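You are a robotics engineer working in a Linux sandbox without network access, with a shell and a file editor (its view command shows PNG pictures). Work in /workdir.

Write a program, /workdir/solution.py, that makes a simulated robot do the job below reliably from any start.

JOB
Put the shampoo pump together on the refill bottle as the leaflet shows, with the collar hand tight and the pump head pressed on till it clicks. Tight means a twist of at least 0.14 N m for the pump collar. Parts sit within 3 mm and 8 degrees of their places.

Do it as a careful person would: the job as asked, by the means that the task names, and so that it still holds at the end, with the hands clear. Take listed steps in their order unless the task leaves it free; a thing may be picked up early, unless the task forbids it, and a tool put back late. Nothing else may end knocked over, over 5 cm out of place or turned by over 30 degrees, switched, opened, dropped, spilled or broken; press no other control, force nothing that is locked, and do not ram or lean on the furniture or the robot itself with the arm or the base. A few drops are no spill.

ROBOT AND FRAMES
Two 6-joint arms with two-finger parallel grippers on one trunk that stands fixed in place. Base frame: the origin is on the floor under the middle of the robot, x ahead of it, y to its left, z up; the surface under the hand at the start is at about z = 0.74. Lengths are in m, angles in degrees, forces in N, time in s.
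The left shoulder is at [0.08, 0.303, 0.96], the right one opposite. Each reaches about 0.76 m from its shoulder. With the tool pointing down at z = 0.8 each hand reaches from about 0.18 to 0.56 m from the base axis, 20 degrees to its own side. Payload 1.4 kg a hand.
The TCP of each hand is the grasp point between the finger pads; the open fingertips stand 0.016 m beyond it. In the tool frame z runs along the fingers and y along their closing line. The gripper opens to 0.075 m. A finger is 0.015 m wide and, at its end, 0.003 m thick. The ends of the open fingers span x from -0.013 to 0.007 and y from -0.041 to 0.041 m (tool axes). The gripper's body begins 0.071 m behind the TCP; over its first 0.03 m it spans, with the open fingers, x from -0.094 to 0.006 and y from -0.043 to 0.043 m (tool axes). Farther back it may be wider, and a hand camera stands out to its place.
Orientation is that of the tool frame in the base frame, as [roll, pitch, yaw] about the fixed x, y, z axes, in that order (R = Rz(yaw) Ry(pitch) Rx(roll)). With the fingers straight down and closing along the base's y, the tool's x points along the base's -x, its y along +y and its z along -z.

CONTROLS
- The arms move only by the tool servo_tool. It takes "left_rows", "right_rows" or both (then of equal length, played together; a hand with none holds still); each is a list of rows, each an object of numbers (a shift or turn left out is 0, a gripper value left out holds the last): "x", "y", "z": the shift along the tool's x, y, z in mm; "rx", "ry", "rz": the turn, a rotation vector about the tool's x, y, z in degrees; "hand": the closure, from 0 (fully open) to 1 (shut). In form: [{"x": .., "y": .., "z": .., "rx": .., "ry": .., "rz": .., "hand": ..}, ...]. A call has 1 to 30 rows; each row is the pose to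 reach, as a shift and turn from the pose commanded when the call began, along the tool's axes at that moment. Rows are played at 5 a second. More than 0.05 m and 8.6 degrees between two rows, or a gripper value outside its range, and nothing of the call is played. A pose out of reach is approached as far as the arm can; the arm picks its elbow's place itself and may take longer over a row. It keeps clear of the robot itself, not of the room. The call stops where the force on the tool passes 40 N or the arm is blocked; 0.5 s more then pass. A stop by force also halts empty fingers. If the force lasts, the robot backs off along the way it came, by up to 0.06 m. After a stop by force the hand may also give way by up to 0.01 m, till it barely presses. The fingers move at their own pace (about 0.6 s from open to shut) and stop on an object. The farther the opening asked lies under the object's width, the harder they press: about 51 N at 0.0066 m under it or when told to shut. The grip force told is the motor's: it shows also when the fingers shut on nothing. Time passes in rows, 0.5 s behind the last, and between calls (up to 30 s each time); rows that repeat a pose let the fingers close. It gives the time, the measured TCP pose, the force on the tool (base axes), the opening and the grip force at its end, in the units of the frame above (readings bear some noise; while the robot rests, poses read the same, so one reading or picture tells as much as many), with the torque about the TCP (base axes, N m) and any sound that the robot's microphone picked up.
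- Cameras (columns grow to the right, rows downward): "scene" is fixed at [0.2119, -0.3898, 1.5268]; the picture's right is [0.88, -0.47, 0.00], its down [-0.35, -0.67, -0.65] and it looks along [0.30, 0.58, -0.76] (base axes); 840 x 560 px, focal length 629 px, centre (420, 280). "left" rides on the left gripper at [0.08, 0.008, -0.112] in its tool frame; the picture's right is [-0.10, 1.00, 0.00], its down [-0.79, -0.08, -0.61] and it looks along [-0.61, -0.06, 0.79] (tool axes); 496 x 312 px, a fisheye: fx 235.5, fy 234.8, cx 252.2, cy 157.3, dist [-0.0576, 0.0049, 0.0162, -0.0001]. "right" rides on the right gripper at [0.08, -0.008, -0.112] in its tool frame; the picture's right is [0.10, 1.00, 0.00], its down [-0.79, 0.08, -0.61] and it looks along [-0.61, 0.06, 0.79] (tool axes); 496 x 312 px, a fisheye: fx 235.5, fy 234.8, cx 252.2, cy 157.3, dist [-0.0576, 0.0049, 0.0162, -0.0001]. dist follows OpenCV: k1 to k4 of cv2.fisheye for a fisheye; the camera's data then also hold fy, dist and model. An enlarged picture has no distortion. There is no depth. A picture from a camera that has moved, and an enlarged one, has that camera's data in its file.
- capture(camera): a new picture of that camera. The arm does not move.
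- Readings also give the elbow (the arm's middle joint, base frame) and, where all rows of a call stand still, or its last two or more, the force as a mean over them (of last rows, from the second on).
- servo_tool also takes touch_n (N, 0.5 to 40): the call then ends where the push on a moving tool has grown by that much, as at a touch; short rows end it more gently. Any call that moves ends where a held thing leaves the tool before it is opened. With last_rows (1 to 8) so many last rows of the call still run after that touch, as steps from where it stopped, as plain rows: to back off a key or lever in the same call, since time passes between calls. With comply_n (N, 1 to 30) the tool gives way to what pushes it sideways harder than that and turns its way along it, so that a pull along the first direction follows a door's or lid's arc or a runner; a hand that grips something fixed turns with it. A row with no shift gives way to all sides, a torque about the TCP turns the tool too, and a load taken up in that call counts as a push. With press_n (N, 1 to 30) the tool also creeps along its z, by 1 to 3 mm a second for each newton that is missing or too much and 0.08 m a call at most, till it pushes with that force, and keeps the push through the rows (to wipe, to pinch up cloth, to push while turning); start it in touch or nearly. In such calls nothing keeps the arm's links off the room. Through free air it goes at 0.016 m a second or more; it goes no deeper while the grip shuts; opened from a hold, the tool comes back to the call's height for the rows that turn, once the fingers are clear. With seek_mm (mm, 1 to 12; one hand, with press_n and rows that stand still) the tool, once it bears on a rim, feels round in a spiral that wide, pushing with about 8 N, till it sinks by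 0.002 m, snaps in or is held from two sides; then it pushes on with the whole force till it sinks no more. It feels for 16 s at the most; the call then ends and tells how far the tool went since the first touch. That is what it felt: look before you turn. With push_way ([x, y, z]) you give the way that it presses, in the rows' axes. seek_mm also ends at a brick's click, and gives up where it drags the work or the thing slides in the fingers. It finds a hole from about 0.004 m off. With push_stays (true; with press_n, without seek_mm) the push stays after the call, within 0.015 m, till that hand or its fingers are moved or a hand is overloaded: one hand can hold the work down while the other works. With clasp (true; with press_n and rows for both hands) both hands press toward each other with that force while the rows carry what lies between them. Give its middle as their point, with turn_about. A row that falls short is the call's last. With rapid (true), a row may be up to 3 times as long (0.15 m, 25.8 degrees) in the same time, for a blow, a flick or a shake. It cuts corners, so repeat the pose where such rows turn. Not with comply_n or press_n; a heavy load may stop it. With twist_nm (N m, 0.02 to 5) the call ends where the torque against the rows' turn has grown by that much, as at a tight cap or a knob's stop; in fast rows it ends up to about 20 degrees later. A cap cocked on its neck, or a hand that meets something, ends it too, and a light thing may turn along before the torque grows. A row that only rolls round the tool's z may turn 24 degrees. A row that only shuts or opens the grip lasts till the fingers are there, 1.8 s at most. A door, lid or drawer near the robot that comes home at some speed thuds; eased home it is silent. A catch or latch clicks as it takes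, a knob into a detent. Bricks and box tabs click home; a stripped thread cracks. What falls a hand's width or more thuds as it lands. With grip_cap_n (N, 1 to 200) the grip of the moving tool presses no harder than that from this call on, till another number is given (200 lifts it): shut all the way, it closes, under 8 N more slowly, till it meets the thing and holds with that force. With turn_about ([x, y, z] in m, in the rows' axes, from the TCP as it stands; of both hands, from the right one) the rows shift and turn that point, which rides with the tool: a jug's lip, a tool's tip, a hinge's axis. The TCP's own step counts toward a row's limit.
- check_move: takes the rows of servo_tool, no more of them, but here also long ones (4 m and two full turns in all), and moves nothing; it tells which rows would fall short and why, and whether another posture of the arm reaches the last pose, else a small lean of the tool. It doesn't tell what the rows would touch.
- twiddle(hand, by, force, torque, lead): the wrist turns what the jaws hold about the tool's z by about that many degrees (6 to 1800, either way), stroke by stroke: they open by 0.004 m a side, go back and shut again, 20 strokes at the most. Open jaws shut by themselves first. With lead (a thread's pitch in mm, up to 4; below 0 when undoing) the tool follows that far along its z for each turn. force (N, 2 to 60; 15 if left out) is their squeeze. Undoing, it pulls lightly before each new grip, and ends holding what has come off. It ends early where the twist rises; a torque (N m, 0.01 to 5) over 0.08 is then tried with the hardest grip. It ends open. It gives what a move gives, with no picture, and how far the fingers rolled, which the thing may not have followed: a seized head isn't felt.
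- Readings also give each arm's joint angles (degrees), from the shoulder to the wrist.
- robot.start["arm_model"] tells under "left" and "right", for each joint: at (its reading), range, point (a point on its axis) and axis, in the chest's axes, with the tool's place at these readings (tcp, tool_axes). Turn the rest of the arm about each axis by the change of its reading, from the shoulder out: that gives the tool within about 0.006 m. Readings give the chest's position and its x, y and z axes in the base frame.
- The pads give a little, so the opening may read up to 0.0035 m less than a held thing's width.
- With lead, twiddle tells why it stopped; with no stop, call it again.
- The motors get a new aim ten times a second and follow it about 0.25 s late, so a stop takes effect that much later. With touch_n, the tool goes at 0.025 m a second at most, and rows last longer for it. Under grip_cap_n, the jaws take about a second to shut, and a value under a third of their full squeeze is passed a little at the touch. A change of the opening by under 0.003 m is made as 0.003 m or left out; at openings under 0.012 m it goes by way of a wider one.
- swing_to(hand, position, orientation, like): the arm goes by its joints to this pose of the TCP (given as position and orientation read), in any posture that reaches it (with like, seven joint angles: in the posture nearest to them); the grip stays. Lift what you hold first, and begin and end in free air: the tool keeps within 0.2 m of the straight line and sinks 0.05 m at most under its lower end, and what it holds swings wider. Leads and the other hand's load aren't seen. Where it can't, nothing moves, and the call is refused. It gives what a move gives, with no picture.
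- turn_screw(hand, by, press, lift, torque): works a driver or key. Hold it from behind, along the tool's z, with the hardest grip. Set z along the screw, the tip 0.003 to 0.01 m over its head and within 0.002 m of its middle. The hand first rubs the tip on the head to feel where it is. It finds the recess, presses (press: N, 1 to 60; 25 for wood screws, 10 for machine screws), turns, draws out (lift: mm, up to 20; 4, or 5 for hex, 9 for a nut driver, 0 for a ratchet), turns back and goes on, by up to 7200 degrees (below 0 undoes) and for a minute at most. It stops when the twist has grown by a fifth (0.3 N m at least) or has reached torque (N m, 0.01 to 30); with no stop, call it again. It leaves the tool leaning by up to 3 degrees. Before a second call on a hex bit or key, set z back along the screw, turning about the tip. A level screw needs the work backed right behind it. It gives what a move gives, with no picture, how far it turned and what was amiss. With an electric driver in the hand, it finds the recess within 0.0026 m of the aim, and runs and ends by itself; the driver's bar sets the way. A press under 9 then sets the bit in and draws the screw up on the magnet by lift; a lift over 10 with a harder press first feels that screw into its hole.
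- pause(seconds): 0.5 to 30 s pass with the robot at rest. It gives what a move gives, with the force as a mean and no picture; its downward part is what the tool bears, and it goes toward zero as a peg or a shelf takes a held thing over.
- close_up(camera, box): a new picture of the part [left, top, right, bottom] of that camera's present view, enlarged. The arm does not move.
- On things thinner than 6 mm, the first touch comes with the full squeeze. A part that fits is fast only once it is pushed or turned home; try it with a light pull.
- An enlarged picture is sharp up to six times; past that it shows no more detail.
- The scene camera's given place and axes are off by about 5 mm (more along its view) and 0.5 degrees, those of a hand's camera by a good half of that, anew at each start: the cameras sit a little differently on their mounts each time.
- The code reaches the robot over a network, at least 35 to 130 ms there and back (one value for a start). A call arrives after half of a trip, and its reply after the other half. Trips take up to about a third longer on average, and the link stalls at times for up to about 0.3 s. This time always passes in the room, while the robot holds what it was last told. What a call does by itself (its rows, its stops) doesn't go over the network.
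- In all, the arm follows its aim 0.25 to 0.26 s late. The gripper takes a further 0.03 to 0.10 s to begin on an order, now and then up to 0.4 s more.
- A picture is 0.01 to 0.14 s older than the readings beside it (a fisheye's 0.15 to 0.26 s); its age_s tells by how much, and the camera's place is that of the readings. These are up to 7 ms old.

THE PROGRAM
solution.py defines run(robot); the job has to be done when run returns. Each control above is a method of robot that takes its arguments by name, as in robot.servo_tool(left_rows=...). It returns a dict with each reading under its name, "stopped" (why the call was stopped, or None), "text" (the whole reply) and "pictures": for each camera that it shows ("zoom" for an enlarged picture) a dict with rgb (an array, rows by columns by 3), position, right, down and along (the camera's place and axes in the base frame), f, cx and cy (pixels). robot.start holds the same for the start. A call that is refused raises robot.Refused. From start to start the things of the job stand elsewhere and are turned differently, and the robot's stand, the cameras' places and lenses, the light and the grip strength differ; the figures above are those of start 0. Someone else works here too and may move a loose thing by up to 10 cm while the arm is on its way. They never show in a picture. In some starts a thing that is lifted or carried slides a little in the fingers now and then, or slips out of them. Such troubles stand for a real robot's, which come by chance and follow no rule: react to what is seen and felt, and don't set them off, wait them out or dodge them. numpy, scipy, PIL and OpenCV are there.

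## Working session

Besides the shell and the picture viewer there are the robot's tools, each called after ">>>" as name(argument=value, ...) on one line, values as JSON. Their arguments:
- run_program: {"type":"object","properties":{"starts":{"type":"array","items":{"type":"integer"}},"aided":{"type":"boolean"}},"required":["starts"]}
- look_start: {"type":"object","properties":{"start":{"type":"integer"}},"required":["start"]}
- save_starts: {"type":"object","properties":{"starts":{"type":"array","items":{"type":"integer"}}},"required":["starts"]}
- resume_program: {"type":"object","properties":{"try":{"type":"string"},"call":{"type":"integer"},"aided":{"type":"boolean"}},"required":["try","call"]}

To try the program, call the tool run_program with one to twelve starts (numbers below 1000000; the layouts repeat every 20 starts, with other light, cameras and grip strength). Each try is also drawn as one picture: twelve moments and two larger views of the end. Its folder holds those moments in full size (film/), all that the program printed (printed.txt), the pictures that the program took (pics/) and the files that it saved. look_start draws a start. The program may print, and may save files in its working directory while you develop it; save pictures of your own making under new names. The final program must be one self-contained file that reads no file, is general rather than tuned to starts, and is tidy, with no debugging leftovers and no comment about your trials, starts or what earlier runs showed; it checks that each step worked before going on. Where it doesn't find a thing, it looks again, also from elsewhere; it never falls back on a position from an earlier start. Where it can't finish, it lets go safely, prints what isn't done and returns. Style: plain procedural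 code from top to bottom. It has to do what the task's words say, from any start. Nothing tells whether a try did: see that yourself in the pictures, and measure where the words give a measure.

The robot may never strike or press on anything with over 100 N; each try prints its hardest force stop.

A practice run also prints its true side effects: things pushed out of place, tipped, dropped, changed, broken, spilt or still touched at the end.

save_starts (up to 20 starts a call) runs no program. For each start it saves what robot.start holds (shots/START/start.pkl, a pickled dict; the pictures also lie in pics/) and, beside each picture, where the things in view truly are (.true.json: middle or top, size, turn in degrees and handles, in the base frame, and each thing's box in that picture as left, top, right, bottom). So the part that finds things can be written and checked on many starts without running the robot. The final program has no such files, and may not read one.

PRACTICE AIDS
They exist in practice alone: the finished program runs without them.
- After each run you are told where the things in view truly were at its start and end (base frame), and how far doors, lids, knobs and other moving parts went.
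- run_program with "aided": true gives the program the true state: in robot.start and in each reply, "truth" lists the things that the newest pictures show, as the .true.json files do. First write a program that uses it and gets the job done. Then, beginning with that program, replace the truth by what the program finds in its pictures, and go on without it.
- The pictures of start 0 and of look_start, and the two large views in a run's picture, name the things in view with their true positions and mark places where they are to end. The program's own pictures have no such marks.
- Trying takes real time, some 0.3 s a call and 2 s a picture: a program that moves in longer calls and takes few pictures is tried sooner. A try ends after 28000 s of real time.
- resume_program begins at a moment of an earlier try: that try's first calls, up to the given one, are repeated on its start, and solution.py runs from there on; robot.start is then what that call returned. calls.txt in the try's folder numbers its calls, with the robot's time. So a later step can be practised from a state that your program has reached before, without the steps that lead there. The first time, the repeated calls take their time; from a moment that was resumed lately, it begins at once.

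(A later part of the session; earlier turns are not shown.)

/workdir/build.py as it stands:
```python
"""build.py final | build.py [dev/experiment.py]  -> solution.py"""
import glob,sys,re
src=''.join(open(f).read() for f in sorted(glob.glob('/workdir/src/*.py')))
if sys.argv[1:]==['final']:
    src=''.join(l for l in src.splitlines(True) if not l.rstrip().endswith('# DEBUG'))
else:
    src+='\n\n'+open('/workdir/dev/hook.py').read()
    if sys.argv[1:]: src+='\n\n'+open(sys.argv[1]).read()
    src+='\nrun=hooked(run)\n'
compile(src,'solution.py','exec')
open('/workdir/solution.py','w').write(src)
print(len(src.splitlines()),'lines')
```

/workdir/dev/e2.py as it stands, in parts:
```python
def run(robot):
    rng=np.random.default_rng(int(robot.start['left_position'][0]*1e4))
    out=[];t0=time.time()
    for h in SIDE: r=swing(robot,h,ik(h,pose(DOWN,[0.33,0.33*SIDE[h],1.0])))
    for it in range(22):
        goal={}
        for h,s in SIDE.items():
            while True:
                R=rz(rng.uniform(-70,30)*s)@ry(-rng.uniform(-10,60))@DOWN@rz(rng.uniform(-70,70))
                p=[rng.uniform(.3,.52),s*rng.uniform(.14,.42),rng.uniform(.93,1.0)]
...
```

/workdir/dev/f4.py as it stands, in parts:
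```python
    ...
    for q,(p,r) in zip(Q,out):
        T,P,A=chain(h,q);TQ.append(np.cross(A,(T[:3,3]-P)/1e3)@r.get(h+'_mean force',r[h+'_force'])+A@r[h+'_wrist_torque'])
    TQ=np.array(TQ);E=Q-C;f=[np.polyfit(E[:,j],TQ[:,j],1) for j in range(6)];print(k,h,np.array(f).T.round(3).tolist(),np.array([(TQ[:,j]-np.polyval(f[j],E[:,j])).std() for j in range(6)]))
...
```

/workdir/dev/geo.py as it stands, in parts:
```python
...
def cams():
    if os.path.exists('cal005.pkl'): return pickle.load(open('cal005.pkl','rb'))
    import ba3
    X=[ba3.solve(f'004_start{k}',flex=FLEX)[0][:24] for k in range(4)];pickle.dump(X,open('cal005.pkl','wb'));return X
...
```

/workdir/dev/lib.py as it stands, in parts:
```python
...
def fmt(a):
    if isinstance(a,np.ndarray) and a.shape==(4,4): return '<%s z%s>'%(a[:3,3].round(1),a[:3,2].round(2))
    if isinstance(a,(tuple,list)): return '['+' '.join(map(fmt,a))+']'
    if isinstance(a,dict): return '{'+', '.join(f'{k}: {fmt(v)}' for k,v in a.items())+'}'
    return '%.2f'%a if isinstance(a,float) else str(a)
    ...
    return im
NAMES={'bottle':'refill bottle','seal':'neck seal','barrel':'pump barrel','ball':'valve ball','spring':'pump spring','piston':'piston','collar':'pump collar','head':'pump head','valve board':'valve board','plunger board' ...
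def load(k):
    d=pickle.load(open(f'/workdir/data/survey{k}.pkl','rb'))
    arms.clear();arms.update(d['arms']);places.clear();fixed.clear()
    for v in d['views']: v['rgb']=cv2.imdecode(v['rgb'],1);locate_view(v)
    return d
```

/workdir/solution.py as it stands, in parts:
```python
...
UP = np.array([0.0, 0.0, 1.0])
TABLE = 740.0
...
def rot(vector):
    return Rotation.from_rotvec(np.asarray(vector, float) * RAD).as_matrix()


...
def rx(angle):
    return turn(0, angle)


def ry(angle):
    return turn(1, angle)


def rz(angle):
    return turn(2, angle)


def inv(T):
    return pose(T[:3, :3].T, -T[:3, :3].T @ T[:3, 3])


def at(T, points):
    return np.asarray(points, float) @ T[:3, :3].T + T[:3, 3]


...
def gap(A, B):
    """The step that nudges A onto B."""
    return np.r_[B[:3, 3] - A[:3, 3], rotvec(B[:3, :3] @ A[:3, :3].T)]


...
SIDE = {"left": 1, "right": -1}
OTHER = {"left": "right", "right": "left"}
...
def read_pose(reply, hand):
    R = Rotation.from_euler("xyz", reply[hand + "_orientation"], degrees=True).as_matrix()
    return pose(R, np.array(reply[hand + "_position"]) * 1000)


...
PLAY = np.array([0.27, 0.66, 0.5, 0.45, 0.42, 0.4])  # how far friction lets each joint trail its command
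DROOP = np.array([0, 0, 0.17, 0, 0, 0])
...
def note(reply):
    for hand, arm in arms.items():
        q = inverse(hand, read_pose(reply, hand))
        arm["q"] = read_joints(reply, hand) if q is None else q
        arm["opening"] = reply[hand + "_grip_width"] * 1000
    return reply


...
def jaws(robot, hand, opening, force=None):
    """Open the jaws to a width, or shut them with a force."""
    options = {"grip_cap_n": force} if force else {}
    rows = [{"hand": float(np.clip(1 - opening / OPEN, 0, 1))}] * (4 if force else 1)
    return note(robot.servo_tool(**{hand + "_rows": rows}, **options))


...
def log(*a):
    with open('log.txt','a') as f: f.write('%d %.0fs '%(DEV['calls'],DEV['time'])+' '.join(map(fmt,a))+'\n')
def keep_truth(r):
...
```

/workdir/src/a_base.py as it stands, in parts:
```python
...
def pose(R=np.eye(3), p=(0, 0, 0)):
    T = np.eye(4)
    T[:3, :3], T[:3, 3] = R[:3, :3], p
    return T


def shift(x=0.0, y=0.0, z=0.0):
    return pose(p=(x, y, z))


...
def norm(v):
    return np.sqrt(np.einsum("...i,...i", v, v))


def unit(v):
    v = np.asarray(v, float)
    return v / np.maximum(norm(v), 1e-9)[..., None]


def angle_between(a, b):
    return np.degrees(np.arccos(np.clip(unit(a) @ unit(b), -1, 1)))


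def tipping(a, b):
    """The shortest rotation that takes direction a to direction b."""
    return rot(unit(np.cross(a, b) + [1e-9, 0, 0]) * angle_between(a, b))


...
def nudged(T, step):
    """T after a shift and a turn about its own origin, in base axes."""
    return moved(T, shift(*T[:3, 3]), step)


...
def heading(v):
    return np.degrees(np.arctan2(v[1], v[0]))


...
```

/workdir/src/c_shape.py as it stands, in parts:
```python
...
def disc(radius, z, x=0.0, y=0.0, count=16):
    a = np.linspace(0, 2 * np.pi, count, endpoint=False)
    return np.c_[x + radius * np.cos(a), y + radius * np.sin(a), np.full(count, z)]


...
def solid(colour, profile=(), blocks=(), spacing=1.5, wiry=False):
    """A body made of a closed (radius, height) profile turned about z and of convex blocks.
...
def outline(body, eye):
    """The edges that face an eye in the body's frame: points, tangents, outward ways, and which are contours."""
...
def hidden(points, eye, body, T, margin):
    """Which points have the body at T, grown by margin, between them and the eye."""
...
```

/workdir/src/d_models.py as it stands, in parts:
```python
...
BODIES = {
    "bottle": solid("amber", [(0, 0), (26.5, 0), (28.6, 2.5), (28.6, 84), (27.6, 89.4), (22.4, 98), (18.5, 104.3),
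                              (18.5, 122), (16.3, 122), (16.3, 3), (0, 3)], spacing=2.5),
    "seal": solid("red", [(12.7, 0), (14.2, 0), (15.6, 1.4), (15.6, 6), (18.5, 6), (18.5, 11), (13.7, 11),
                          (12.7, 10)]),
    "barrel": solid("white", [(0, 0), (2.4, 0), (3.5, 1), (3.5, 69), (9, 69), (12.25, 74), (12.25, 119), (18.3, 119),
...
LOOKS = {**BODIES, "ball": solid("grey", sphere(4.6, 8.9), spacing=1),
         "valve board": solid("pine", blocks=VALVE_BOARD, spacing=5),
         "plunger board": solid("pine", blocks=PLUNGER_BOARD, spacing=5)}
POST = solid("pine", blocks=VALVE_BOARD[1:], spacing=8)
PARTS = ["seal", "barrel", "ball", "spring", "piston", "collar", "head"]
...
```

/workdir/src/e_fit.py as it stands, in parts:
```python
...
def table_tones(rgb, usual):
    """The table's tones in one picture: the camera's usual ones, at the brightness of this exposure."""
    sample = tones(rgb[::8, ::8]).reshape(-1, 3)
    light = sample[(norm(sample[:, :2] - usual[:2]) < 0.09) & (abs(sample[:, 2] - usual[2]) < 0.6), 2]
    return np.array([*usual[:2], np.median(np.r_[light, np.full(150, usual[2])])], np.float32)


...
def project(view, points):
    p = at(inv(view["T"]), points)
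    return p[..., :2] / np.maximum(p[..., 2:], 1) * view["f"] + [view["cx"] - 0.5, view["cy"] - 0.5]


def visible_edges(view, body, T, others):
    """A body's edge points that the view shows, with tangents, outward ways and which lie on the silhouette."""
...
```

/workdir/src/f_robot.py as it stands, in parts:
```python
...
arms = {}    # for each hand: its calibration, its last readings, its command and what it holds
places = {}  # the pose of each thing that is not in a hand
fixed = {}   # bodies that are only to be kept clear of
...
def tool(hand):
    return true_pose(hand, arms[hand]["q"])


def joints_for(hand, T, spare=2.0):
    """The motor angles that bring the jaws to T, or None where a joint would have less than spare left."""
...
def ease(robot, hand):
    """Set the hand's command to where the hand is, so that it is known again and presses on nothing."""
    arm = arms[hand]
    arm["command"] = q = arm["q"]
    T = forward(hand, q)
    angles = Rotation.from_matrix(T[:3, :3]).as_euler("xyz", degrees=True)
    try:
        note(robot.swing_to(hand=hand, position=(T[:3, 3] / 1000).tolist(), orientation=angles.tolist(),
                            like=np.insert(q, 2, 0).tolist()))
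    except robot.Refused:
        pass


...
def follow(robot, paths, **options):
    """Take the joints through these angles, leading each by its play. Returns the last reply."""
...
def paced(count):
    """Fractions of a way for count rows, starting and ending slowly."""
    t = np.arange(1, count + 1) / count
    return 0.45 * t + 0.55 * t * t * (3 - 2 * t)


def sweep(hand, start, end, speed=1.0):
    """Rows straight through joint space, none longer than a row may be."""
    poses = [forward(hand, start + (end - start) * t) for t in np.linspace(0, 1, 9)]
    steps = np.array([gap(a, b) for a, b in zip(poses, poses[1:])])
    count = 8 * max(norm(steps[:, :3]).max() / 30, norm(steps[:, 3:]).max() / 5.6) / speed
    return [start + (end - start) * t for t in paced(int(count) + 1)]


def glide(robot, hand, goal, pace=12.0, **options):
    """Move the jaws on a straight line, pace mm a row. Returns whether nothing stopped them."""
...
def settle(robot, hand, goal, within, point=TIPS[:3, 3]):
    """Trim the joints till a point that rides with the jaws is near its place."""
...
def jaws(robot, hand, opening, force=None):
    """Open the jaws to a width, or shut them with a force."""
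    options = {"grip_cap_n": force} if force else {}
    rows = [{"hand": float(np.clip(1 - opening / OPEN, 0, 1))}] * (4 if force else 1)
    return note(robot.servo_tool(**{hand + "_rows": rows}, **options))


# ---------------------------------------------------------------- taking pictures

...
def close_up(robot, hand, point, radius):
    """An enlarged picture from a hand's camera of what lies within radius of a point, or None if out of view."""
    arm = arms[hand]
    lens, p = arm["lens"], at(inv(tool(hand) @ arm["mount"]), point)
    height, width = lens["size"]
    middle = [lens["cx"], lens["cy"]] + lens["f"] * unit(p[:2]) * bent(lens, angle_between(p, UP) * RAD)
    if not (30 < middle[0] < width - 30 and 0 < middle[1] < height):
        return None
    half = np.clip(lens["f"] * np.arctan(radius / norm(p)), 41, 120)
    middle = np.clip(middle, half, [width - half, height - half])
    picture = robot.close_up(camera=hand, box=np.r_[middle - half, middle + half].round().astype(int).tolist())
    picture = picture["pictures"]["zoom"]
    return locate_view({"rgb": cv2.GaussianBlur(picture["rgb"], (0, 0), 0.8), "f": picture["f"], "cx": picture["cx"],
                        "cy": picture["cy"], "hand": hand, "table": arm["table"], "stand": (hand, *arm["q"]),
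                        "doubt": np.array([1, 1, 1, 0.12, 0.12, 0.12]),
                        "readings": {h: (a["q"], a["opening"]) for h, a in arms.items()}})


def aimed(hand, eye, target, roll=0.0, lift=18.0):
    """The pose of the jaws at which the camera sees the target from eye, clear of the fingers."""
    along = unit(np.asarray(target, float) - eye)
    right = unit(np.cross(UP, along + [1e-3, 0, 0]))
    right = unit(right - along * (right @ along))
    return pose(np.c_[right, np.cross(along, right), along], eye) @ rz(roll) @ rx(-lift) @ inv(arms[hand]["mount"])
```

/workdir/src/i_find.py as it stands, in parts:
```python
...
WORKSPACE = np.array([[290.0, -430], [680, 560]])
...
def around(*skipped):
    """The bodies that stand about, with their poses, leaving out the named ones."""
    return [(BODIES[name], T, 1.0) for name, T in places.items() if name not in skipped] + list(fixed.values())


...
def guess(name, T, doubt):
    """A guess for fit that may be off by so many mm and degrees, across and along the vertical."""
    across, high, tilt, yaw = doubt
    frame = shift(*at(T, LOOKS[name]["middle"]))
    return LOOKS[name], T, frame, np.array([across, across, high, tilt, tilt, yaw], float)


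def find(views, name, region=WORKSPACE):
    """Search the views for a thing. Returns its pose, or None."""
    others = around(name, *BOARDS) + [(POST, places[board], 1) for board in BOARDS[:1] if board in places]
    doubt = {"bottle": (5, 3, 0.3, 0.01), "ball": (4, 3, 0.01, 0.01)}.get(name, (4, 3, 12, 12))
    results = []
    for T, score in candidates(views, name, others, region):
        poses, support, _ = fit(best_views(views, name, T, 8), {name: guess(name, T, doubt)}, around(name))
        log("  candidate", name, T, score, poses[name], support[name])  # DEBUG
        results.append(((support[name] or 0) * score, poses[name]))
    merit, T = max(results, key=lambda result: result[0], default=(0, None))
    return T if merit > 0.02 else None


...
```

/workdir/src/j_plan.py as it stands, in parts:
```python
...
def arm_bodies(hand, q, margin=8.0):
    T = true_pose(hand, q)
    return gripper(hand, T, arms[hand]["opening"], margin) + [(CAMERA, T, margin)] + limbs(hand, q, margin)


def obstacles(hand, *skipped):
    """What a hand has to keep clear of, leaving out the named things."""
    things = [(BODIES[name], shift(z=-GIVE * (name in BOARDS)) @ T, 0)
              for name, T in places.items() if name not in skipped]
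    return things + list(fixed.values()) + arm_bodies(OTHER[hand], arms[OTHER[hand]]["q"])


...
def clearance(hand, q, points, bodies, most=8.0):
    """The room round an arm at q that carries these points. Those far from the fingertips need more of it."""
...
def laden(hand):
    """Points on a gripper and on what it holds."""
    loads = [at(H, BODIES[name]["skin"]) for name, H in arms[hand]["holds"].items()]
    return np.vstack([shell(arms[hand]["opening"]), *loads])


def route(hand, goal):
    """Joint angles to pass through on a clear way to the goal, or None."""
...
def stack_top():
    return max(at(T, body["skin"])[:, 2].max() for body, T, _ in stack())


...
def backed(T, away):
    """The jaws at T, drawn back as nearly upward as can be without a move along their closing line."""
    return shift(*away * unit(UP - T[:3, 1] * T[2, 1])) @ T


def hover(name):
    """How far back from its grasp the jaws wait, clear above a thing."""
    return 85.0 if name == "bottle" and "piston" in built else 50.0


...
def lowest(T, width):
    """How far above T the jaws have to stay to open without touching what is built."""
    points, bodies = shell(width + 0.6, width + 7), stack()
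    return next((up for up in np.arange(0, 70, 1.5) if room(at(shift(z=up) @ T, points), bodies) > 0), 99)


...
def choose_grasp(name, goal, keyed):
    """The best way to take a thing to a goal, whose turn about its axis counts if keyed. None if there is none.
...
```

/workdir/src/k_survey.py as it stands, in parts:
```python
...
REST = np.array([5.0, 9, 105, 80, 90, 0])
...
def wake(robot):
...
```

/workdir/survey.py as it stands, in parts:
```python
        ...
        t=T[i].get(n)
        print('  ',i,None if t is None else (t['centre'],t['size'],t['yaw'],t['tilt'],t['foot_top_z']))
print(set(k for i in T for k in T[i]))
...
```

```bash
cd /workdir; cat > src/l_look.py <<'E'


# ---------------------------------------------------------------- going places and looking at things

def travel(robot, hand, goal):
    """Take an arm to these joint angles on a clear way."""
    way = None if goal is None else route(hand, goal)
    if way is None:
        raise RuntimeError(f"the {hand} arm has no clear way")
    path = [q for a, b in itertools.pairwise([arms[hand]["q"], *way]) for q in sweep(hand, a, b)]
    if follow(robot, {hand: path})["stopped"] or abs(arms[hand]["q"] - goal).max() > 4:
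        log("  off", hand, arms[hand]["q"], goal, DEV["reply"]["text"])  # DEBUG
        raise RuntimeError(f"the {hand} arm did not get through")


def park(robot, hand):
    if abs(arms[hand]["q"] - REST).max() > 5:
        travel(robot, hand, REST)


def viewpoints(hand, target, away, elevations, bodies):
    """Clear postures in which a hand's camera faces a target: joint angles, and where the camera then is."""
    points, found = laden(hand), []
    for azimuth, elevation in itertools.product(range(0, 360, 20), elevations):
        eye = target + at(rz(azimuth) @ ry(-elevation), [away, 0, 0])
        postures = [joints_for(hand, aimed(hand, eye, target, roll), 6) for roll in range(-135, 181, 45)]
        for q in sorted((q for q in postures if q is not None), key=lambda q: norm(q - REST)):
            if clearance(hand, q, points, bodies, 20) >= 20:
                found.append((q, eye))
                break
    return found


def exposure(points, eye, bodies):
    """The share of the points that an eye sees past the bodies."""
    seen = np.ones(len(points), bool)
    for body, T, margin in bodies:
        seen[seen] = ~hidden(points[seen], eye, body, T, min(margin, 2))
    return seen.mean()


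def next_view(robot, hand, options, target, eyes):
    """Go to the viewpoint that adds most to those in eyes. Options hold joint angles, eye and exposure."""
    def worth(option):
        q, eye, seen = option
        fresh = min([angle_between(eye - target, other - target) for other in eyes] + [65]) / 65
        return seen * fresh - abs(q - arms[hand]["q"]).max() / 600

    for q, eye, _ in sorted(options, key=worth, reverse=True)[:5]:
        if route(hand, q) is not None:
            travel(robot, hand, q)
            eyes.append(eye)
            return True
    return False


def look_at(robot, name, middle, radius, count=3):
    """Enlarged views from several sides of the place where a thing is sought."""
    hand = "left" if middle[1] > 0 else "right"
    park(robot, OTHER[hand])
    points, others = middle + disc(min(radius / 2, 25), 0), around(name, *built * (name in built))
    elevations = (25, 40) if name == "bottle" else (38, 55, 72)
    options = [(q, eye, exposure(points, eye, others))
               for q, eye in viewpoints(hand, middle, 165 + 0.7 * radius, elevations, obstacles(hand))]
    eyes = []
    views = [close_up(robot, hand, middle, radius) for _ in range(count) if next_view(robot, hand, options, middle, eyes)]
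    return [view for view in views if view]


def middle_of(name, T=None):
    return at(places[name] if T is None else T, BODIES[name]["middle"])


def search(robot, name, middle, radius, least):
    views = look_at(robot, name, middle, radius)
    return find(views, name, middle[:2] + [[-radius], [radius]], least) if len(views) > 1 else None


def locate(robot, name):
    """Measure a thing from close by. Where it is not where it was, search farther and farther from there."""
    near = BODIES[name]["radius"] + 25
    tiles = [np.array([x, y, TABLE + 20]) for x in (330, 540) for y in (-300, -110, 90, 290, 470)]
    last = middle_of(name) if name in places else np.array([480, 300 if name in PARTS[:4] else -100, TABLE + 20])
    for i, middle in enumerate([last, last, *sorted(tiles, key=lambda tile: norm(tile - last))]):
        if i or name not in places:
            T = search(robot, name, middle, 140, 0.1)
            if T is None:
                continue
            places[name] = T
        T = search(robot, name, middle_of(name), near, 0.35)
        if T is not None:
            places[name] = T
            report(name)  # DEBUG
            return
    raise RuntimeError(f"the {name} is nowhere to be seen")


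def set_bottle(T):
    """Enter the bottle, with all that is on it, at T."""
    for name in built:
        places[name] = T @ shift(z=SEATS[name][1] if name in SEATS else 0)


def refit(robot, hand, name, doubt):
    """Correct a thing's place by one picture from a hand. Returns whether the picture bears the thing out."""
    body = BODIES[name]
    middle, radius = (at(places[name], 100 * UP), 45) if name == "bottle" else (middle_of(name), body["radius"] + 12)
    view = close_up(robot, hand, middle, radius)
    if view is None:
        return False
    view["doubt"] = view["doubt"] / 5
    poses, support, _ = fit([view], {name: guess(name, places[name], doubt)}, around(name))
    log("refit", name, support[name], gap(places[name], poses[name]))  # DEBUG
    if (support[name] or 0) < 0.3:
        return False
    if name in built:
        set_bottle(shift(*middle_of(name, poses[name]) - middle_of(name)) @ places["bottle"])
    else:
        places[name] = poses[name]
    return True


def measure(robot, hand, name, stands, doubt=1.0):
    """Measure a held part against the part that it goes onto, from both hands; the other one takes so many stands."""
    base, watcher, T = SEATS[name][0], OTHER[hand], tool(hand) @ arms[hand]["holds"][name]
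    mouth = at(places[base], UP * 2 * BODIES[base]["middle"][2])
    top = at(T, UP * 2 * BODIES[name]["middle"][2])
    middle, radius = (mouth + top) / 2 - 6 * UP, norm(top - mouth) / 2 + 22
    views = [close_up(robot, hand, middle, radius)]
    eyes = [(tool(hand) @ arms[hand]["mount"])[:3, 3]]
    if stands:
        lowered = joints_for(hand, shift(z=places["bottle"][2, 3] + SEATS[name][1] - T[2, 3]) @ tool(hand), -30)
        bodies = obstacles(watcher) + [(BODIES[name], T, 0)] + (arm_bodies(hand, lowered) if lowered is not None else [])
        points = np.vstack([mouth + disc(14, 0, count=8), at(T, disc(9, 4, count=8)), middle_of(name, T)])
        options = [(q, eye, exposure(points, eye, arm_bodies(hand, arms[hand]["q"])))
                   for q, eye in viewpoints(watcher, middle, 190 + 0.5 * radius, (8, 20, 32), bodies)]
        views += [close_up(robot, watcher, middle, radius) for _ in range(stands)
                  if next_view(robot, watcher, options, middle, eyes)]
    else:
        views.append(close_up(robot, watcher, middle, radius))
    views = [dict(view, doubt=view["doubt"] * (0.2 if view["hand"] == hand else 2)) for view in views if view]
    slack = {"ball": (1.5, 0.3, 1, 0.01, 0.01, 0.01)}.get(name, (2.5, 0.5, 2.5, 1.5, 5, 3))
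    guesses = {name: (LOOKS[name], T, tool(hand) @ shift(z=10), np.array(slack) * doubt),
               base: guess(base, places[base], np.array([2.5, 2, 0.3, 0.01]) * doubt)}
    poses, support, _ = fit(views, guesses, around(base), (5, 4, 3, 2, 1.4, 1, 1))
    log("measure", name, support, "held", gap(T, poses[name]), "base", gap(places[base], poses[base]))  # DEBUG
    if (support[base] or 0) < 0.2:
        raise RuntimeError(f"the {base} is not where it was")
    arms[hand]["holds"][name] = inv(tool(hand)) @ poses[name]
    set_bottle(shift(*at(poses[base], at(inv(places[base]), mouth)) - mouth) @ places["bottle"])
E
cat > src/m_hands.py <<'E'


# ---------------------------------------------------------------- taking and placing things

def slide(robot, hand, goal, pace=10.0, within=None):
    """Move the jaws straight to a pose, and trim them to within so many mm of it."""
    if not glide(robot, hand, goal, pace):
        raise RuntimeError(f"the {hand} hand was stopped short")
    if within:
        settle(robot, hand, goal, within)


def check_grip(hand, name):
    """Make sure by the jaws' opening that a thing is between them."""
    if not -4.5 < arms[hand]["opening"] - arms[hand]["width"] < 3:
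        log("opening", arms[hand]["opening"], arms[hand]["width"])  # DEBUG
        raise RuntimeError(f"the {name} is not in the hand")


def pick(robot, name, hand, G, width, opening):
    """Take a thing with the jaws at G in its frame, looking at it on the way down."""
    jaws(robot, hand, opening)
    travel(robot, hand, joints_for(hand, backed(places[name] @ G, hover(name))))
    turn_doubt = (0.01, 0.01) if name in ("bottle", "ball") else (2, 2)
    for away in (hover(name) / 2, 0):
        if not refit(robot, hand, name, (2, 0.7, *turn_doubt)):
            raise RuntimeError(f"the {name} is not where it was")
        slide(robot, hand, backed(places[name] @ G, away), 6, 0.7)
    log("at grasp", gap(tool(hand), places[name] @ G))  # DEBUG
    jaws(robot, hand, 0, GRIPS[name][0])
    log("gripped", arms[hand]["opening"], DEV["reply"][hand + "_finger_force"])  # DEBUG
    arms[hand]["width"] = width
    check_grip(hand, name)
    H = inv(tool(hand)) @ places[name]
    H = shift(y=-at(H, G[:3, 3] * UP)[1]) @ H
    frame = H @ inv(places[name])
    arms[hand]["holds"] = {part: frame @ places.pop(part) for part in (built if name in built else [name])}


def release(robot, hand, play=8.0):
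    """Open the jaws by so much, and enter what they held where it then is."""
    places.update({name: tool(hand) @ H for name, H in arms[hand]["holds"].items()})
    arms[hand]["holds"] = {}
    jaws(robot, hand, arms[hand]["width"] + play)


def withdraw(robot, hand, away):
    glide(robot, hand, backed(tool(hand), away))


def placing(hand, name, goal, keyed=False):
    """The pose of the jaws that puts a held thing at goal; unless keyed, turned about its axis as it is now."""
    H = arms[hand]["holds"][name]
    T = tool(hand) @ H
    return (goal if keyed else pose(tipping(T[:3, 2], goal[:3, 2]) @ T[:3, :3], goal[:3, 3])) @ inv(H)


def low_way(hand, goal):
    """Poses on the lowest clear way by which a hand can carry the bottle upright to goal, or None."""
    start, points = tool(hand), laden(hand)
    bodies = [(body, T, margin + 4) for body, T, margin in obstacles(hand)]
    step = gap(start, goal)
    aside = unit(np.cross(UP, step[:3]))
    for lift, bow in itertools.product((10, 24, 45, 70, 100), (0, 20, -20, 45, -45, 75, -75)):
        poses = [shift(*UP * lift + aside * bow * np.sin(np.pi * t)) @ nudged(start, step * t) for t in paced(24)]
        path = [joints_for(hand, T) for T in poses]
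        if all(q is not None and clearance(hand, q, points, bodies) > 3 - 5 * (i < 3 or i > 20) for i, q in enumerate(path)):
            log("carry", lift, bow)  # DEBUG
            return [shift(z=lift) @ start, *poses]
    return None


def move_bottle(robot, goal, keyed):
    """Carry the bottle upright and low to goal."""
    plan = choose_grasp("bottle", goal, keyed)
    if plan is None:
        raise RuntimeError("the bottle cannot be taken")
    hand, G, width, opening, goal = plan
    park(robot, OTHER[hand])
    pick(robot, "bottle", hand, G, width, opening)
    goal = placing(hand, "bottle", goal, True)
    way = low_way(hand, goal)
    if way is None:
        raise RuntimeError("there is no way to carry the bottle")
    slide(robot, hand, way[0], 6)
    log("lifted", gap(tool(hand), way[0]), DEV["reply"][hand + "_force"])  # DEBUG
    follow(robot, {hand: [joints_for(hand, T) for T in way[1:]]})
    check_grip(hand, "bottle")
    slide(robot, hand, shift(z=-2) @ goal, 4)
    release(robot, hand, 16)
    T = places["bottle"]
    set_bottle(shift(*T[:2, 3], TABLE) @ rz(heading(T[:3, 0])))
    withdraw(robot, hand, hover("bottle"))


def on_axis(hand, name, height):
    """The pose of the jaws that holds a part in line over the bottle, at a height above the bottle's foot."""
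    return placing(hand, name, places["bottle"] @ shift(z=height), name == "head")


def line_up(robot, hand, name, height, stands):
    """Bring a held part in line over the bottle at this height, measuring till it is."""
    for turn in range(4):
        measure(robot, hand, name, stands * (turn == 0), 1 if turn == 0 else 0.4)
        check_grip(hand, name)
        goal, foot = on_axis(hand, name, height), arms[hand]["holds"][name][:3, 3]
        miss, tilt = at(goal, foot) - at(tool(hand), foot), norm(gap(tool(hand), goal)[3:])
        log("  miss", miss, tilt)  # DEBUG
        if norm(miss[:2]) < 2 and tilt < 3:
            return
        slide(robot, hand, goal, 4, 0.7)
    raise RuntimeError(f"the {name} could not be lined up")


def lower(robot, hand, name, entry, end):
    """Lower a lined-up part to its entry height, trim it there, and go on to the end. Returns how far it fell short."""
    goal, foot = on_axis(hand, name, entry), arms[hand]["holds"][name][:3, 3]
    slide(robot, hand, goal, 5)
    settle(robot, hand, goal, 0.5, foot)
    log("  entry", at(goal, foot) - at(tool(hand), foot), DEV["reply"][hand + "_force"])  # DEBUG
    goal = on_axis(hand, name, end)
    slide(robot, hand, goal, 2.5)
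    log("  end", at(goal, foot) - at(tool(hand), foot), DEV["reply"][hand + "_force"])  # DEBUG
    return at(tool(hand), foot)[2] - at(goal, foot)[2]


def fetch(robot, name):
    """Find a part, take it and bring it over the bottle. Returns the hand."""
    locate(robot, name)
    seat = places["bottle"] @ shift(z=SEATS[name][1])
    for hand in SIDE:
        park(robot, hand) if hand != ("left" if middle_of(name)[1] > 0 else "right") else None
    plan = choose_grasp(name, seat, name == "head")
    if plan is None:
        raise RuntimeError(f"the {name} cannot be taken")
    hand, G, width, opening, seat = plan
    park(robot, OTHER[hand])
    pick(robot, name, hand, G, width, opening)
    glide(robot, hand, shift(z=50) @ tool(hand), 8)
    check_grip(hand, name)
    over = shift(z=stack_top() + 12 - seat[2, 3]) @ seat
    travel(robot, hand, joints_for(hand, placing(hand, name, over, True), 0))
    check_grip(hand, name)
    return hand
E
python3 - <<'E'
p='/workdir/src/i_find.py';s=open(p).read()
s=s.replace('''def find(views, name, region=WORKSPACE):
    """Search the views for a thing. Returns its pose, or None."""''','''def find(views, name, region=WORKSPACE, least=0.1):
    """Search the views for a thing. Returns its pose, or None if they bear out less than least of its outline."""''')
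s=s.replace('''        results.append(((support[name] or 0) * score, poses[name]))
    merit, T = max(results, key=lambda result: result[0], default=(0, None))
    return T if merit > 0.02 else None''','''        if (support[name] or 0) > least and score > 0.05:
            odd = name in ("seal", "collar") and poses[name][2, 2] < 0
            results.append((support[name] * score * (0.7 if odd else 1), poses[name]))
    return max(results, key=lambda result: result[0], default=(0, None))[1]''')
open(p,'w').write(s)
p='/workdir/src/f_robot.py';s=open(p).read()
s=s.replace('''"hand": hand, "table": arm["table"], "stand": (hand, *arm["q"]),
                        "doubt"''','''"hand": hand, "table": table_tones(picture["rgb"], arm["table"]),
                        "stand": (hand, *arm["q"]), "doubt"''')
open(p,'w').write(s)
E
cat > dev/hook.py <<'E'
import pickle,time,os,traceback,sys,copy,re
np.set_printoptions(precision=2,suppress=True,linewidth=200,legacy='1.25')
DEV={'calls':0,'time':0,'truth':{},'first':{},'t0':time.time(),'gauge':np.eye(4),'n':0,'dyn':[]}
NAMES={'bottle':'refill bottle','seal':'neck seal','barrel':'pump barrel','ball':'valve ball','spring':'pump spring','piston':'piston','collar':'pump collar','head':'pump head','valve board':'valve board','plunger board':'plunger board'}
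START=int(re.search(r'start(\d+)',os.getcwd()).group(1)) if 'start' in os.getcwd() else 0
def fmt(a):
    if isinstance(a,float): return '%.2f'%a
    if isinstance(a,dict): return '{'+', '.join(f'{k}: {fmt(v)}' for k,v in a.items())+'}'
    if isinstance(a,(list,tuple)): return '['+', '.join(map(fmt,a))+']'
    if isinstance(a,np.ndarray) and a.shape==(4,4): return '<%s z%s y%.0f>'%(a[:3,3].round(1),a[:3,2].round(2),heading(a[:3,0]))
    return str(a)
def log(*a):
    with open('log.txt','a') as f: f.write('%d %.0fs '%(DEV['calls'],DEV['time'])+' '.join(map(fmt,a))+'\n')
def keep_truth(r):
    t=r.get('truth')
    if t:
        for x in (t['things'] if isinstance(t,dict) and 'things' in t else t):
            if isinstance(x,dict): DEV['truth'][x['name']]=dict(x,call=DEV['calls']);DEV['first'].setdefault(x['name'],x)
def report(*names):
    for n in names:
        t=DEV['truth'].get(NAMES[n])
        if t:
            c=np.array(t['centre'])*1e3
            log('   TRUTH',n,c,'tilt',t['tilt'],'yaw',t['yaw'],'z',np.array(t['foot_top_z'])*1e3-740,'age',DEV['calls']-t['call'],*(('err',at(inv(DEV['gauge']),middle_of(n))-c,'tilt',angle_between(places[n][:3,2],UP)) if n in places else ()),{k:v for k,v in t.items() if k not in ('name','centre','size','yaw','tilt','foot_top_z','box','call')} or '')
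class Spy:
    def __init__(s,robot): s.robot=robot;s.start=robot.start;s.Refused=robot.Refused;keep_truth(robot.start)
    def __getattr__(s,name):
        def call(**k):
            DEV['calls']+=1
            try: r=getattr(s.robot,name)(**k)
            except s.Refused as e:
                log('REFUSED',name,str(e)[:300]);raise
            DEV['time']=r.get('time',DEV['time']);keep_truth(r)
            if 'left_position' in r:
                DEV['reply']={k:v for k,v in r.items() if k not in('pictures','truth')}
                DEV['dyn'].append((DEV['calls'],name,{h:a.get('command') for h,a in arms.items()},DEV['reply']))
                other=[l for l in r['text'].split('\n') if not re.match(r'(left|right|time|chest)',l)]
                if other and name!='swing_to': log('   SAID',name,' | '.join(other)[:500])
            return r
        return call
def dump(name,obj):
    with open(name,'wb') as f: pickle.dump(obj,f)
def checkpoint(tag):
    dump('state_%s.pkl'%tag,dict(arms=arms,places=places,fixed=fixed,built=built,dev={k:DEV[k] for k in ('calls','time','truth','first','gauge')},extra=DEV.get('extra')))
    log('CHECKPOINT',tag)
def restore(path):
    d=pickle.load(open(path,'rb'));arms.update(d['arms']);places.update(d['places']);fixed.update(d['fixed']);built[:]=d['built'];DEV.update(d['dev']);DEV['extra']=d['extra']
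def cached(robot):
    P,A,Gg,L=pickle.load(open(f'/workdir/data/found{START}.pkl','rb'))
    wake(robot)
    for h in SIDE: arms[h].update({k:A[h][k] for k in ('base','offset','mount','table')})
    places.update(P);fixed['leaflet']=(solid('white',blocks=L[0]['pieces'],spacing=50),*L[1:]);DEV['gauge']=Gg
    follow(robot,{h:sweep(h,arms[h]['q'],REST) for h in SIDE})
def pack(v): return {**{k:x for k,x in v.items() if k!='hands'},'rgb':cv2.imencode('.jpg',v['rgb'],[1,97])[1]}
def bodyname(b): return next((n for n in LOOKS if LOOKS[n] is b or BODIES[n] is b),'post' if b is POST else None)
_fit,_find=fit,find
def overlay(v,cam,things,others):
    v=dict(v,T=cam);im=v['rgb'].copy()
    for body,T in things:
        p,t,a,free=visible_edges(v,body,T,[*v['hands'],*others,*[(b,U,0) for b,U in things if U is not T]])
        for u,f in zip(project(v,p),free): cv2.circle(im,tuple(u.round().astype(int).tolist()),1,(0,255,0) if f else (255,255,0),-1)
    return im
def keep(kind,views,names,things,cams,others,**more):
    DEV['n']+=1;os.makedirs('ov',exist_ok=True);tag='ov/%04d_%s_%s'%(DEV['calls'],kind,'_'.join(map(str,names)))
    if len(views)>5 or not views: return
    cv2.imwrite(tag+'.jpg',np.hstack([overlay(v,cams.get(v['stand'],v['T']),things,others) for v in views])[...,::-1],[1,88])
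    dump(tag+'.pkl',dict(views=[pack(v) for v in views],arms=arms,places=places,built=built,truth=DEV['truth'],gauge=DEV['gauge'],others=[(bodyname(b),T,m) for b,T,m in others],**more))
def fit(views,guesses,others=(),*a,**k):
    r=_fit(views,guesses,others,*a,**k)
    if not DEV.get('finding') and -1 not in guesses:
        keep('fit',views,list(guesses),[(guesses[n][0],r[0][n]) for n in guesses],r[2],others,guesses={n:(bodyname(g[0]),*g[1:]) for n,g in guesses.items()},result=r)
    return r
def find(views,name,*a,**k):
    DEV['finding']=True
    try: T=_find(views,name,*a,**k)
    finally: DEV['finding']=False
    keep('find',views,[name],[(LOOKS[name],T)] if T is not None else [],{},around(name),args=a,result=T)
    return T
def hooked(f):
    def g(robot):
        try: f(Spy(robot))
        except Exception:
            log(traceback.format_exc());print(traceback.format_exc()[-200:])
        log('real',time.time()-DEV['t0'],'cpu',time.process_time());dump('dyn.pkl',DEV['dyn'])
    return g
E
cat > dev/x_a.py <<'E'
def snap(robot,*names):
    for h in SIDE: close_up(robot,h,at(places['bottle'],[0,0,130]),50)
    report(*names)
def run(robot):
    cached(robot)
    locate(robot,'bottle')
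    places['bottle']=pose(rz(DEV['truth']['refill bottle']['yaw']),places['bottle'][:3,3])
    move_bottle(robot,pose(places['bottle'],(370,0,TABLE)),False)
    snap(robot,'bottle');checkpoint('bottle')
    for name,stations in (('seal',[(124,114)]),('barrel',[(None,66),(60,None)]),('ball',[(142,None)]),('spring',[(141,None)]),('piston',[(141,None)]),('collar',[(None,None)])):
        hand=fetch(robot,name)
        top=stack_top()-places['bottle'][2,3]
        for i,(entry,end) in enumerate(stations):
            line_up(robot,hand,name,top+12 if i==0 else 66,2 if i==0 else 0)
            if end is None: end=SEATS[name][1]+lowest(on_axis(hand,name,SEATS[name][1]),arms[hand]['width'])
            log('lower',entry,end)
            lower(robot,hand,name,entry or top+2,end)
        snap(robot,name)
        release(robot,hand,7);withdraw(robot,hand,55)
        built.append(name);set_bottle(places['bottle'])
        snap(robot,*built);checkpoint(name)
E
python3 build.py dev/x_a.py
```

```text
1703 lines
```

```bash
cd /workdir; cat > dev/fake.py <<'E'
"""Dry run of solution.py on a kinematic robot with perfect perception: python3 fake.py START"""
import os,sys,pickle,numpy as np
k=sys.argv[1];os.makedirs(f'/tmp/fake_start{k}',exist_ok=True);os.chdir(f'/tmp/fake_start{k}');open('log.txt','w')
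exec(compile(open('/workdir/solution.py').read(),'/workdir/solution.py','exec'))
class Fake:
    class Refused(Exception): pass
    def __init__(s):
        s.start=pickle.load(open(f'/workdir/shots/{k}/start.pkl','rb'));s.T={h:read_pose(s.start,h) for h in SIDE};s.w={h:75 for h in SIDE};s.t=0
        s.truth=list(pickle.load(open(f'/workdir/data/survey{k}.pkl','rb'))['truth'].values())
    def reply(s):
        r={'stopped':None,'text':'','time':s.t,'truth':s.truth}
        for h,T in s.T.items():
            r.update({h+'_position':T[:3,3]/1e3,h+'_orientation':Rotation.from_matrix(T[:3,:3]).as_euler('xyz',degrees=True),h+'_grip_width':s.w[h]/1e3,h+'_force':[0,0,0],h+'_mean force':[0,0,0],h+'_finger_force':0,h+'_wrist_torque':[0,0,0]})
        return r
    def servo_tool(s,**k):
        for h in SIDE:
            T0=last=s.T[h];rows=k.get(h+'_rows',[]);assert len(rows)<=30
            for r in rows:
                T=T0@pose(rot([r.get(a,0) for a in('rx','ry','rz')]),[r.get(a,0) for a in 'xyz']);g=gap(last,T);assert norm(g[:3])<50 and norm(g[3:])<8.6,g;last=T
                if 'hand' in r: s.w[h]=75*(1-r['hand']) if r['hand']<1 or 'grip_cap_n' not in k else s.width
            s.T[h]=last
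        s.t+=.7+.2*max(len(k.get(h+'_rows',[])) for h in SIDE);return s.reply()
    def swing_to(s,**k): return s.reply()
    def pause(s,**k): return s.reply()
    def close_up(s,**k): s.t+=.1;DEV['pics']=DEV.get('pics',0)+1;return {'pictures':{'zoom':{'rgb':np.full((496,496,3),100,np.uint8),'f':900,'cx':248,'cy':248}}}
R=Fake();PLAY*=0;DROOP*=0
def find(views,name,*a,**kw):
    if name=='ball': return DEV['gauge']@shift(*np.array(DEV['truth']['valve ball']['centre'])*1e3-[0,0,6.5])
    T=places[name]
    return T@shift(z=2*BODIES[name]['middle'][2])@rx(180) if name in('seal','collar') and T[2,2]<0 else T
def fit(views,g,*a,**kw): return {n:x[1] for n,x in g.items()},{n:1. for n in g},{}
_pick=pick
def pick(robot,name,hand,G,width,*a,**kw): R.width=width;return _pick(robot,name,hand,G,width,*a,**kw)
run(R);print(k,'sim',R.t,'calls',DEV['calls'],'pics',DEV.get('pics'),'cpu',time.process_time())
E
OMP_NUM_THREADS=1 python3 dev/fake.py 0; grep -v TRUTH /tmp/fake_start0/log.txt | cut -c1-170| tail -70
```

```text
0 sim 321.6000000000002 calls 190 pics 75 cpu 16.879113248
123 209s gripped 17.80 0
124 211s    SAID servo_tool 
125 218s    SAID servo_tool 
126 223s    SAID servo_tool 
127 223s measure spring {spring: 1.00, barrel: 1.00} held [0. 0. 0. 0. 0. 0.] base [0. 0. 0. 0. 0. 0.]
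127 223s   miss [ 0.03 -0.03  0.02] 0.01
127 223s lower 141 123.00
128 224s    SAID servo_tool 
128 224s   entry [ 0.03 -0.04  0.02] [0, 0, 0]
129 227s    SAID servo_tool 
129 227s   end [ 0.03 -0.04  0.02] [0, 0, 0]
132 228s    SAID servo_tool 
133 230s    SAID servo_tool 
135 230s CHECKPOINT spring
136 232s    SAID servo_tool 
138 239s    SAID servo_tool 
139 240s    SAID servo_tool 
141 243s    SAID servo_tool 
142 243s grasp piston left 15.94 [7.99, 8.00] lean 10.00 h 52.50 [11.80, 27.80]
143 244s    SAID servo_tool 
144 246s    SAID servo_tool 
145 246s refit piston 1.00 [0. 0. 0. 0. 0. 0.]
146 248s    SAID servo_tool 
147 248s refit piston 1.00 [0. 0. 0. 0. 0. 0.]
148 250s    SAID servo_tool 
148 250s at grasp [ 0.05 -0.03  0.04 -0.01 -0.01  0.  ]
149 251s    SAID servo_tool 
149 251s gripped 11.80 0
150 254s    SAID servo_tool 
151 260s    SAID servo_tool 
152 264s    SAID servo_tool 
154 269s    SAID servo_tool 
156 271s    SAID servo_tool 
157 271s measure piston {piston: 1.00, barrel: 1.00} held [0. 0. 0. 0. 0. 0.] base [0. 0. 0. 0. 0. 0.]
157 271s   miss [ 0.02 -0.03  0.01] 0.01
157 271s lower 141 120.00
158 272s    SAID servo_tool 
158 272s   entry [ 0.03 -0.03  0.01] [0, 0, 0]
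159 275s    SAID servo_tool 
159 275s   end [ 0.03 -0.04  0.02] [0, 0, 0]
162 276s    SAID servo_tool 
163 278s    SAID servo_tool 
165 278s CHECKPOINT piston
166 284s    SAID servo_tool 
167 287s    SAID servo_tool 
169 291s    SAID servo_tool 
171 295s    SAID servo_tool 
172 295s grasp collar right 15.55 [7.69, 7.92] lean -10.00 h 28.72 [45.80, 61.80]
173 296s    SAID servo_tool 
174 298s    SAID servo_tool 
175 298s refit collar 1.00 [0. 0. 0. 0. 0. 0.]
176 300s    SAID servo_tool 
177 300s refit collar 1.00 [0. 0. 0. 0. 0. 0.]
178 302s    SAID servo_tool 
178 302s at grasp [ 0.06  0.02  0.03  0.   -0.01  0.  ]
179 304s    SAID servo_tool 
179 304s gripped 45.80 0
180 306s    SAID servo_tool 
181 311s    SAID servo_tool 
182 311s measure collar {collar: 1.00, barrel: 1.00} held [0. 0. 0. 0. 0. 0.] base [0. 0. 0. 0. 0. 0.]
182 311s   miss [0.02 0.02 0.  ] 0.01
182 311s lower None 107.00
183 312s    SAID servo_tool 
183 312s   entry [0.03 0.02 0.01] [0, 0, 0]
184 318s    SAID servo_tool 
184 318s   end [0.04 0.04 0.02] [0, 0, 0]
187 320s    SAID servo_tool 
188 321s    SAID servo_tool 
190 321s CHECKPOINT collar
190 321s real 16.10 cpu 16.88
```

```bash
cd /workdir; sed -i "s/if not re.match(r'(left|right|time|chest)',l)\]/if l and not re.match(r'(left|right|time|chest)',l)]/" dev/hook.py; python3 build.py dev/x_a.py
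```

```text
1703 lines
```

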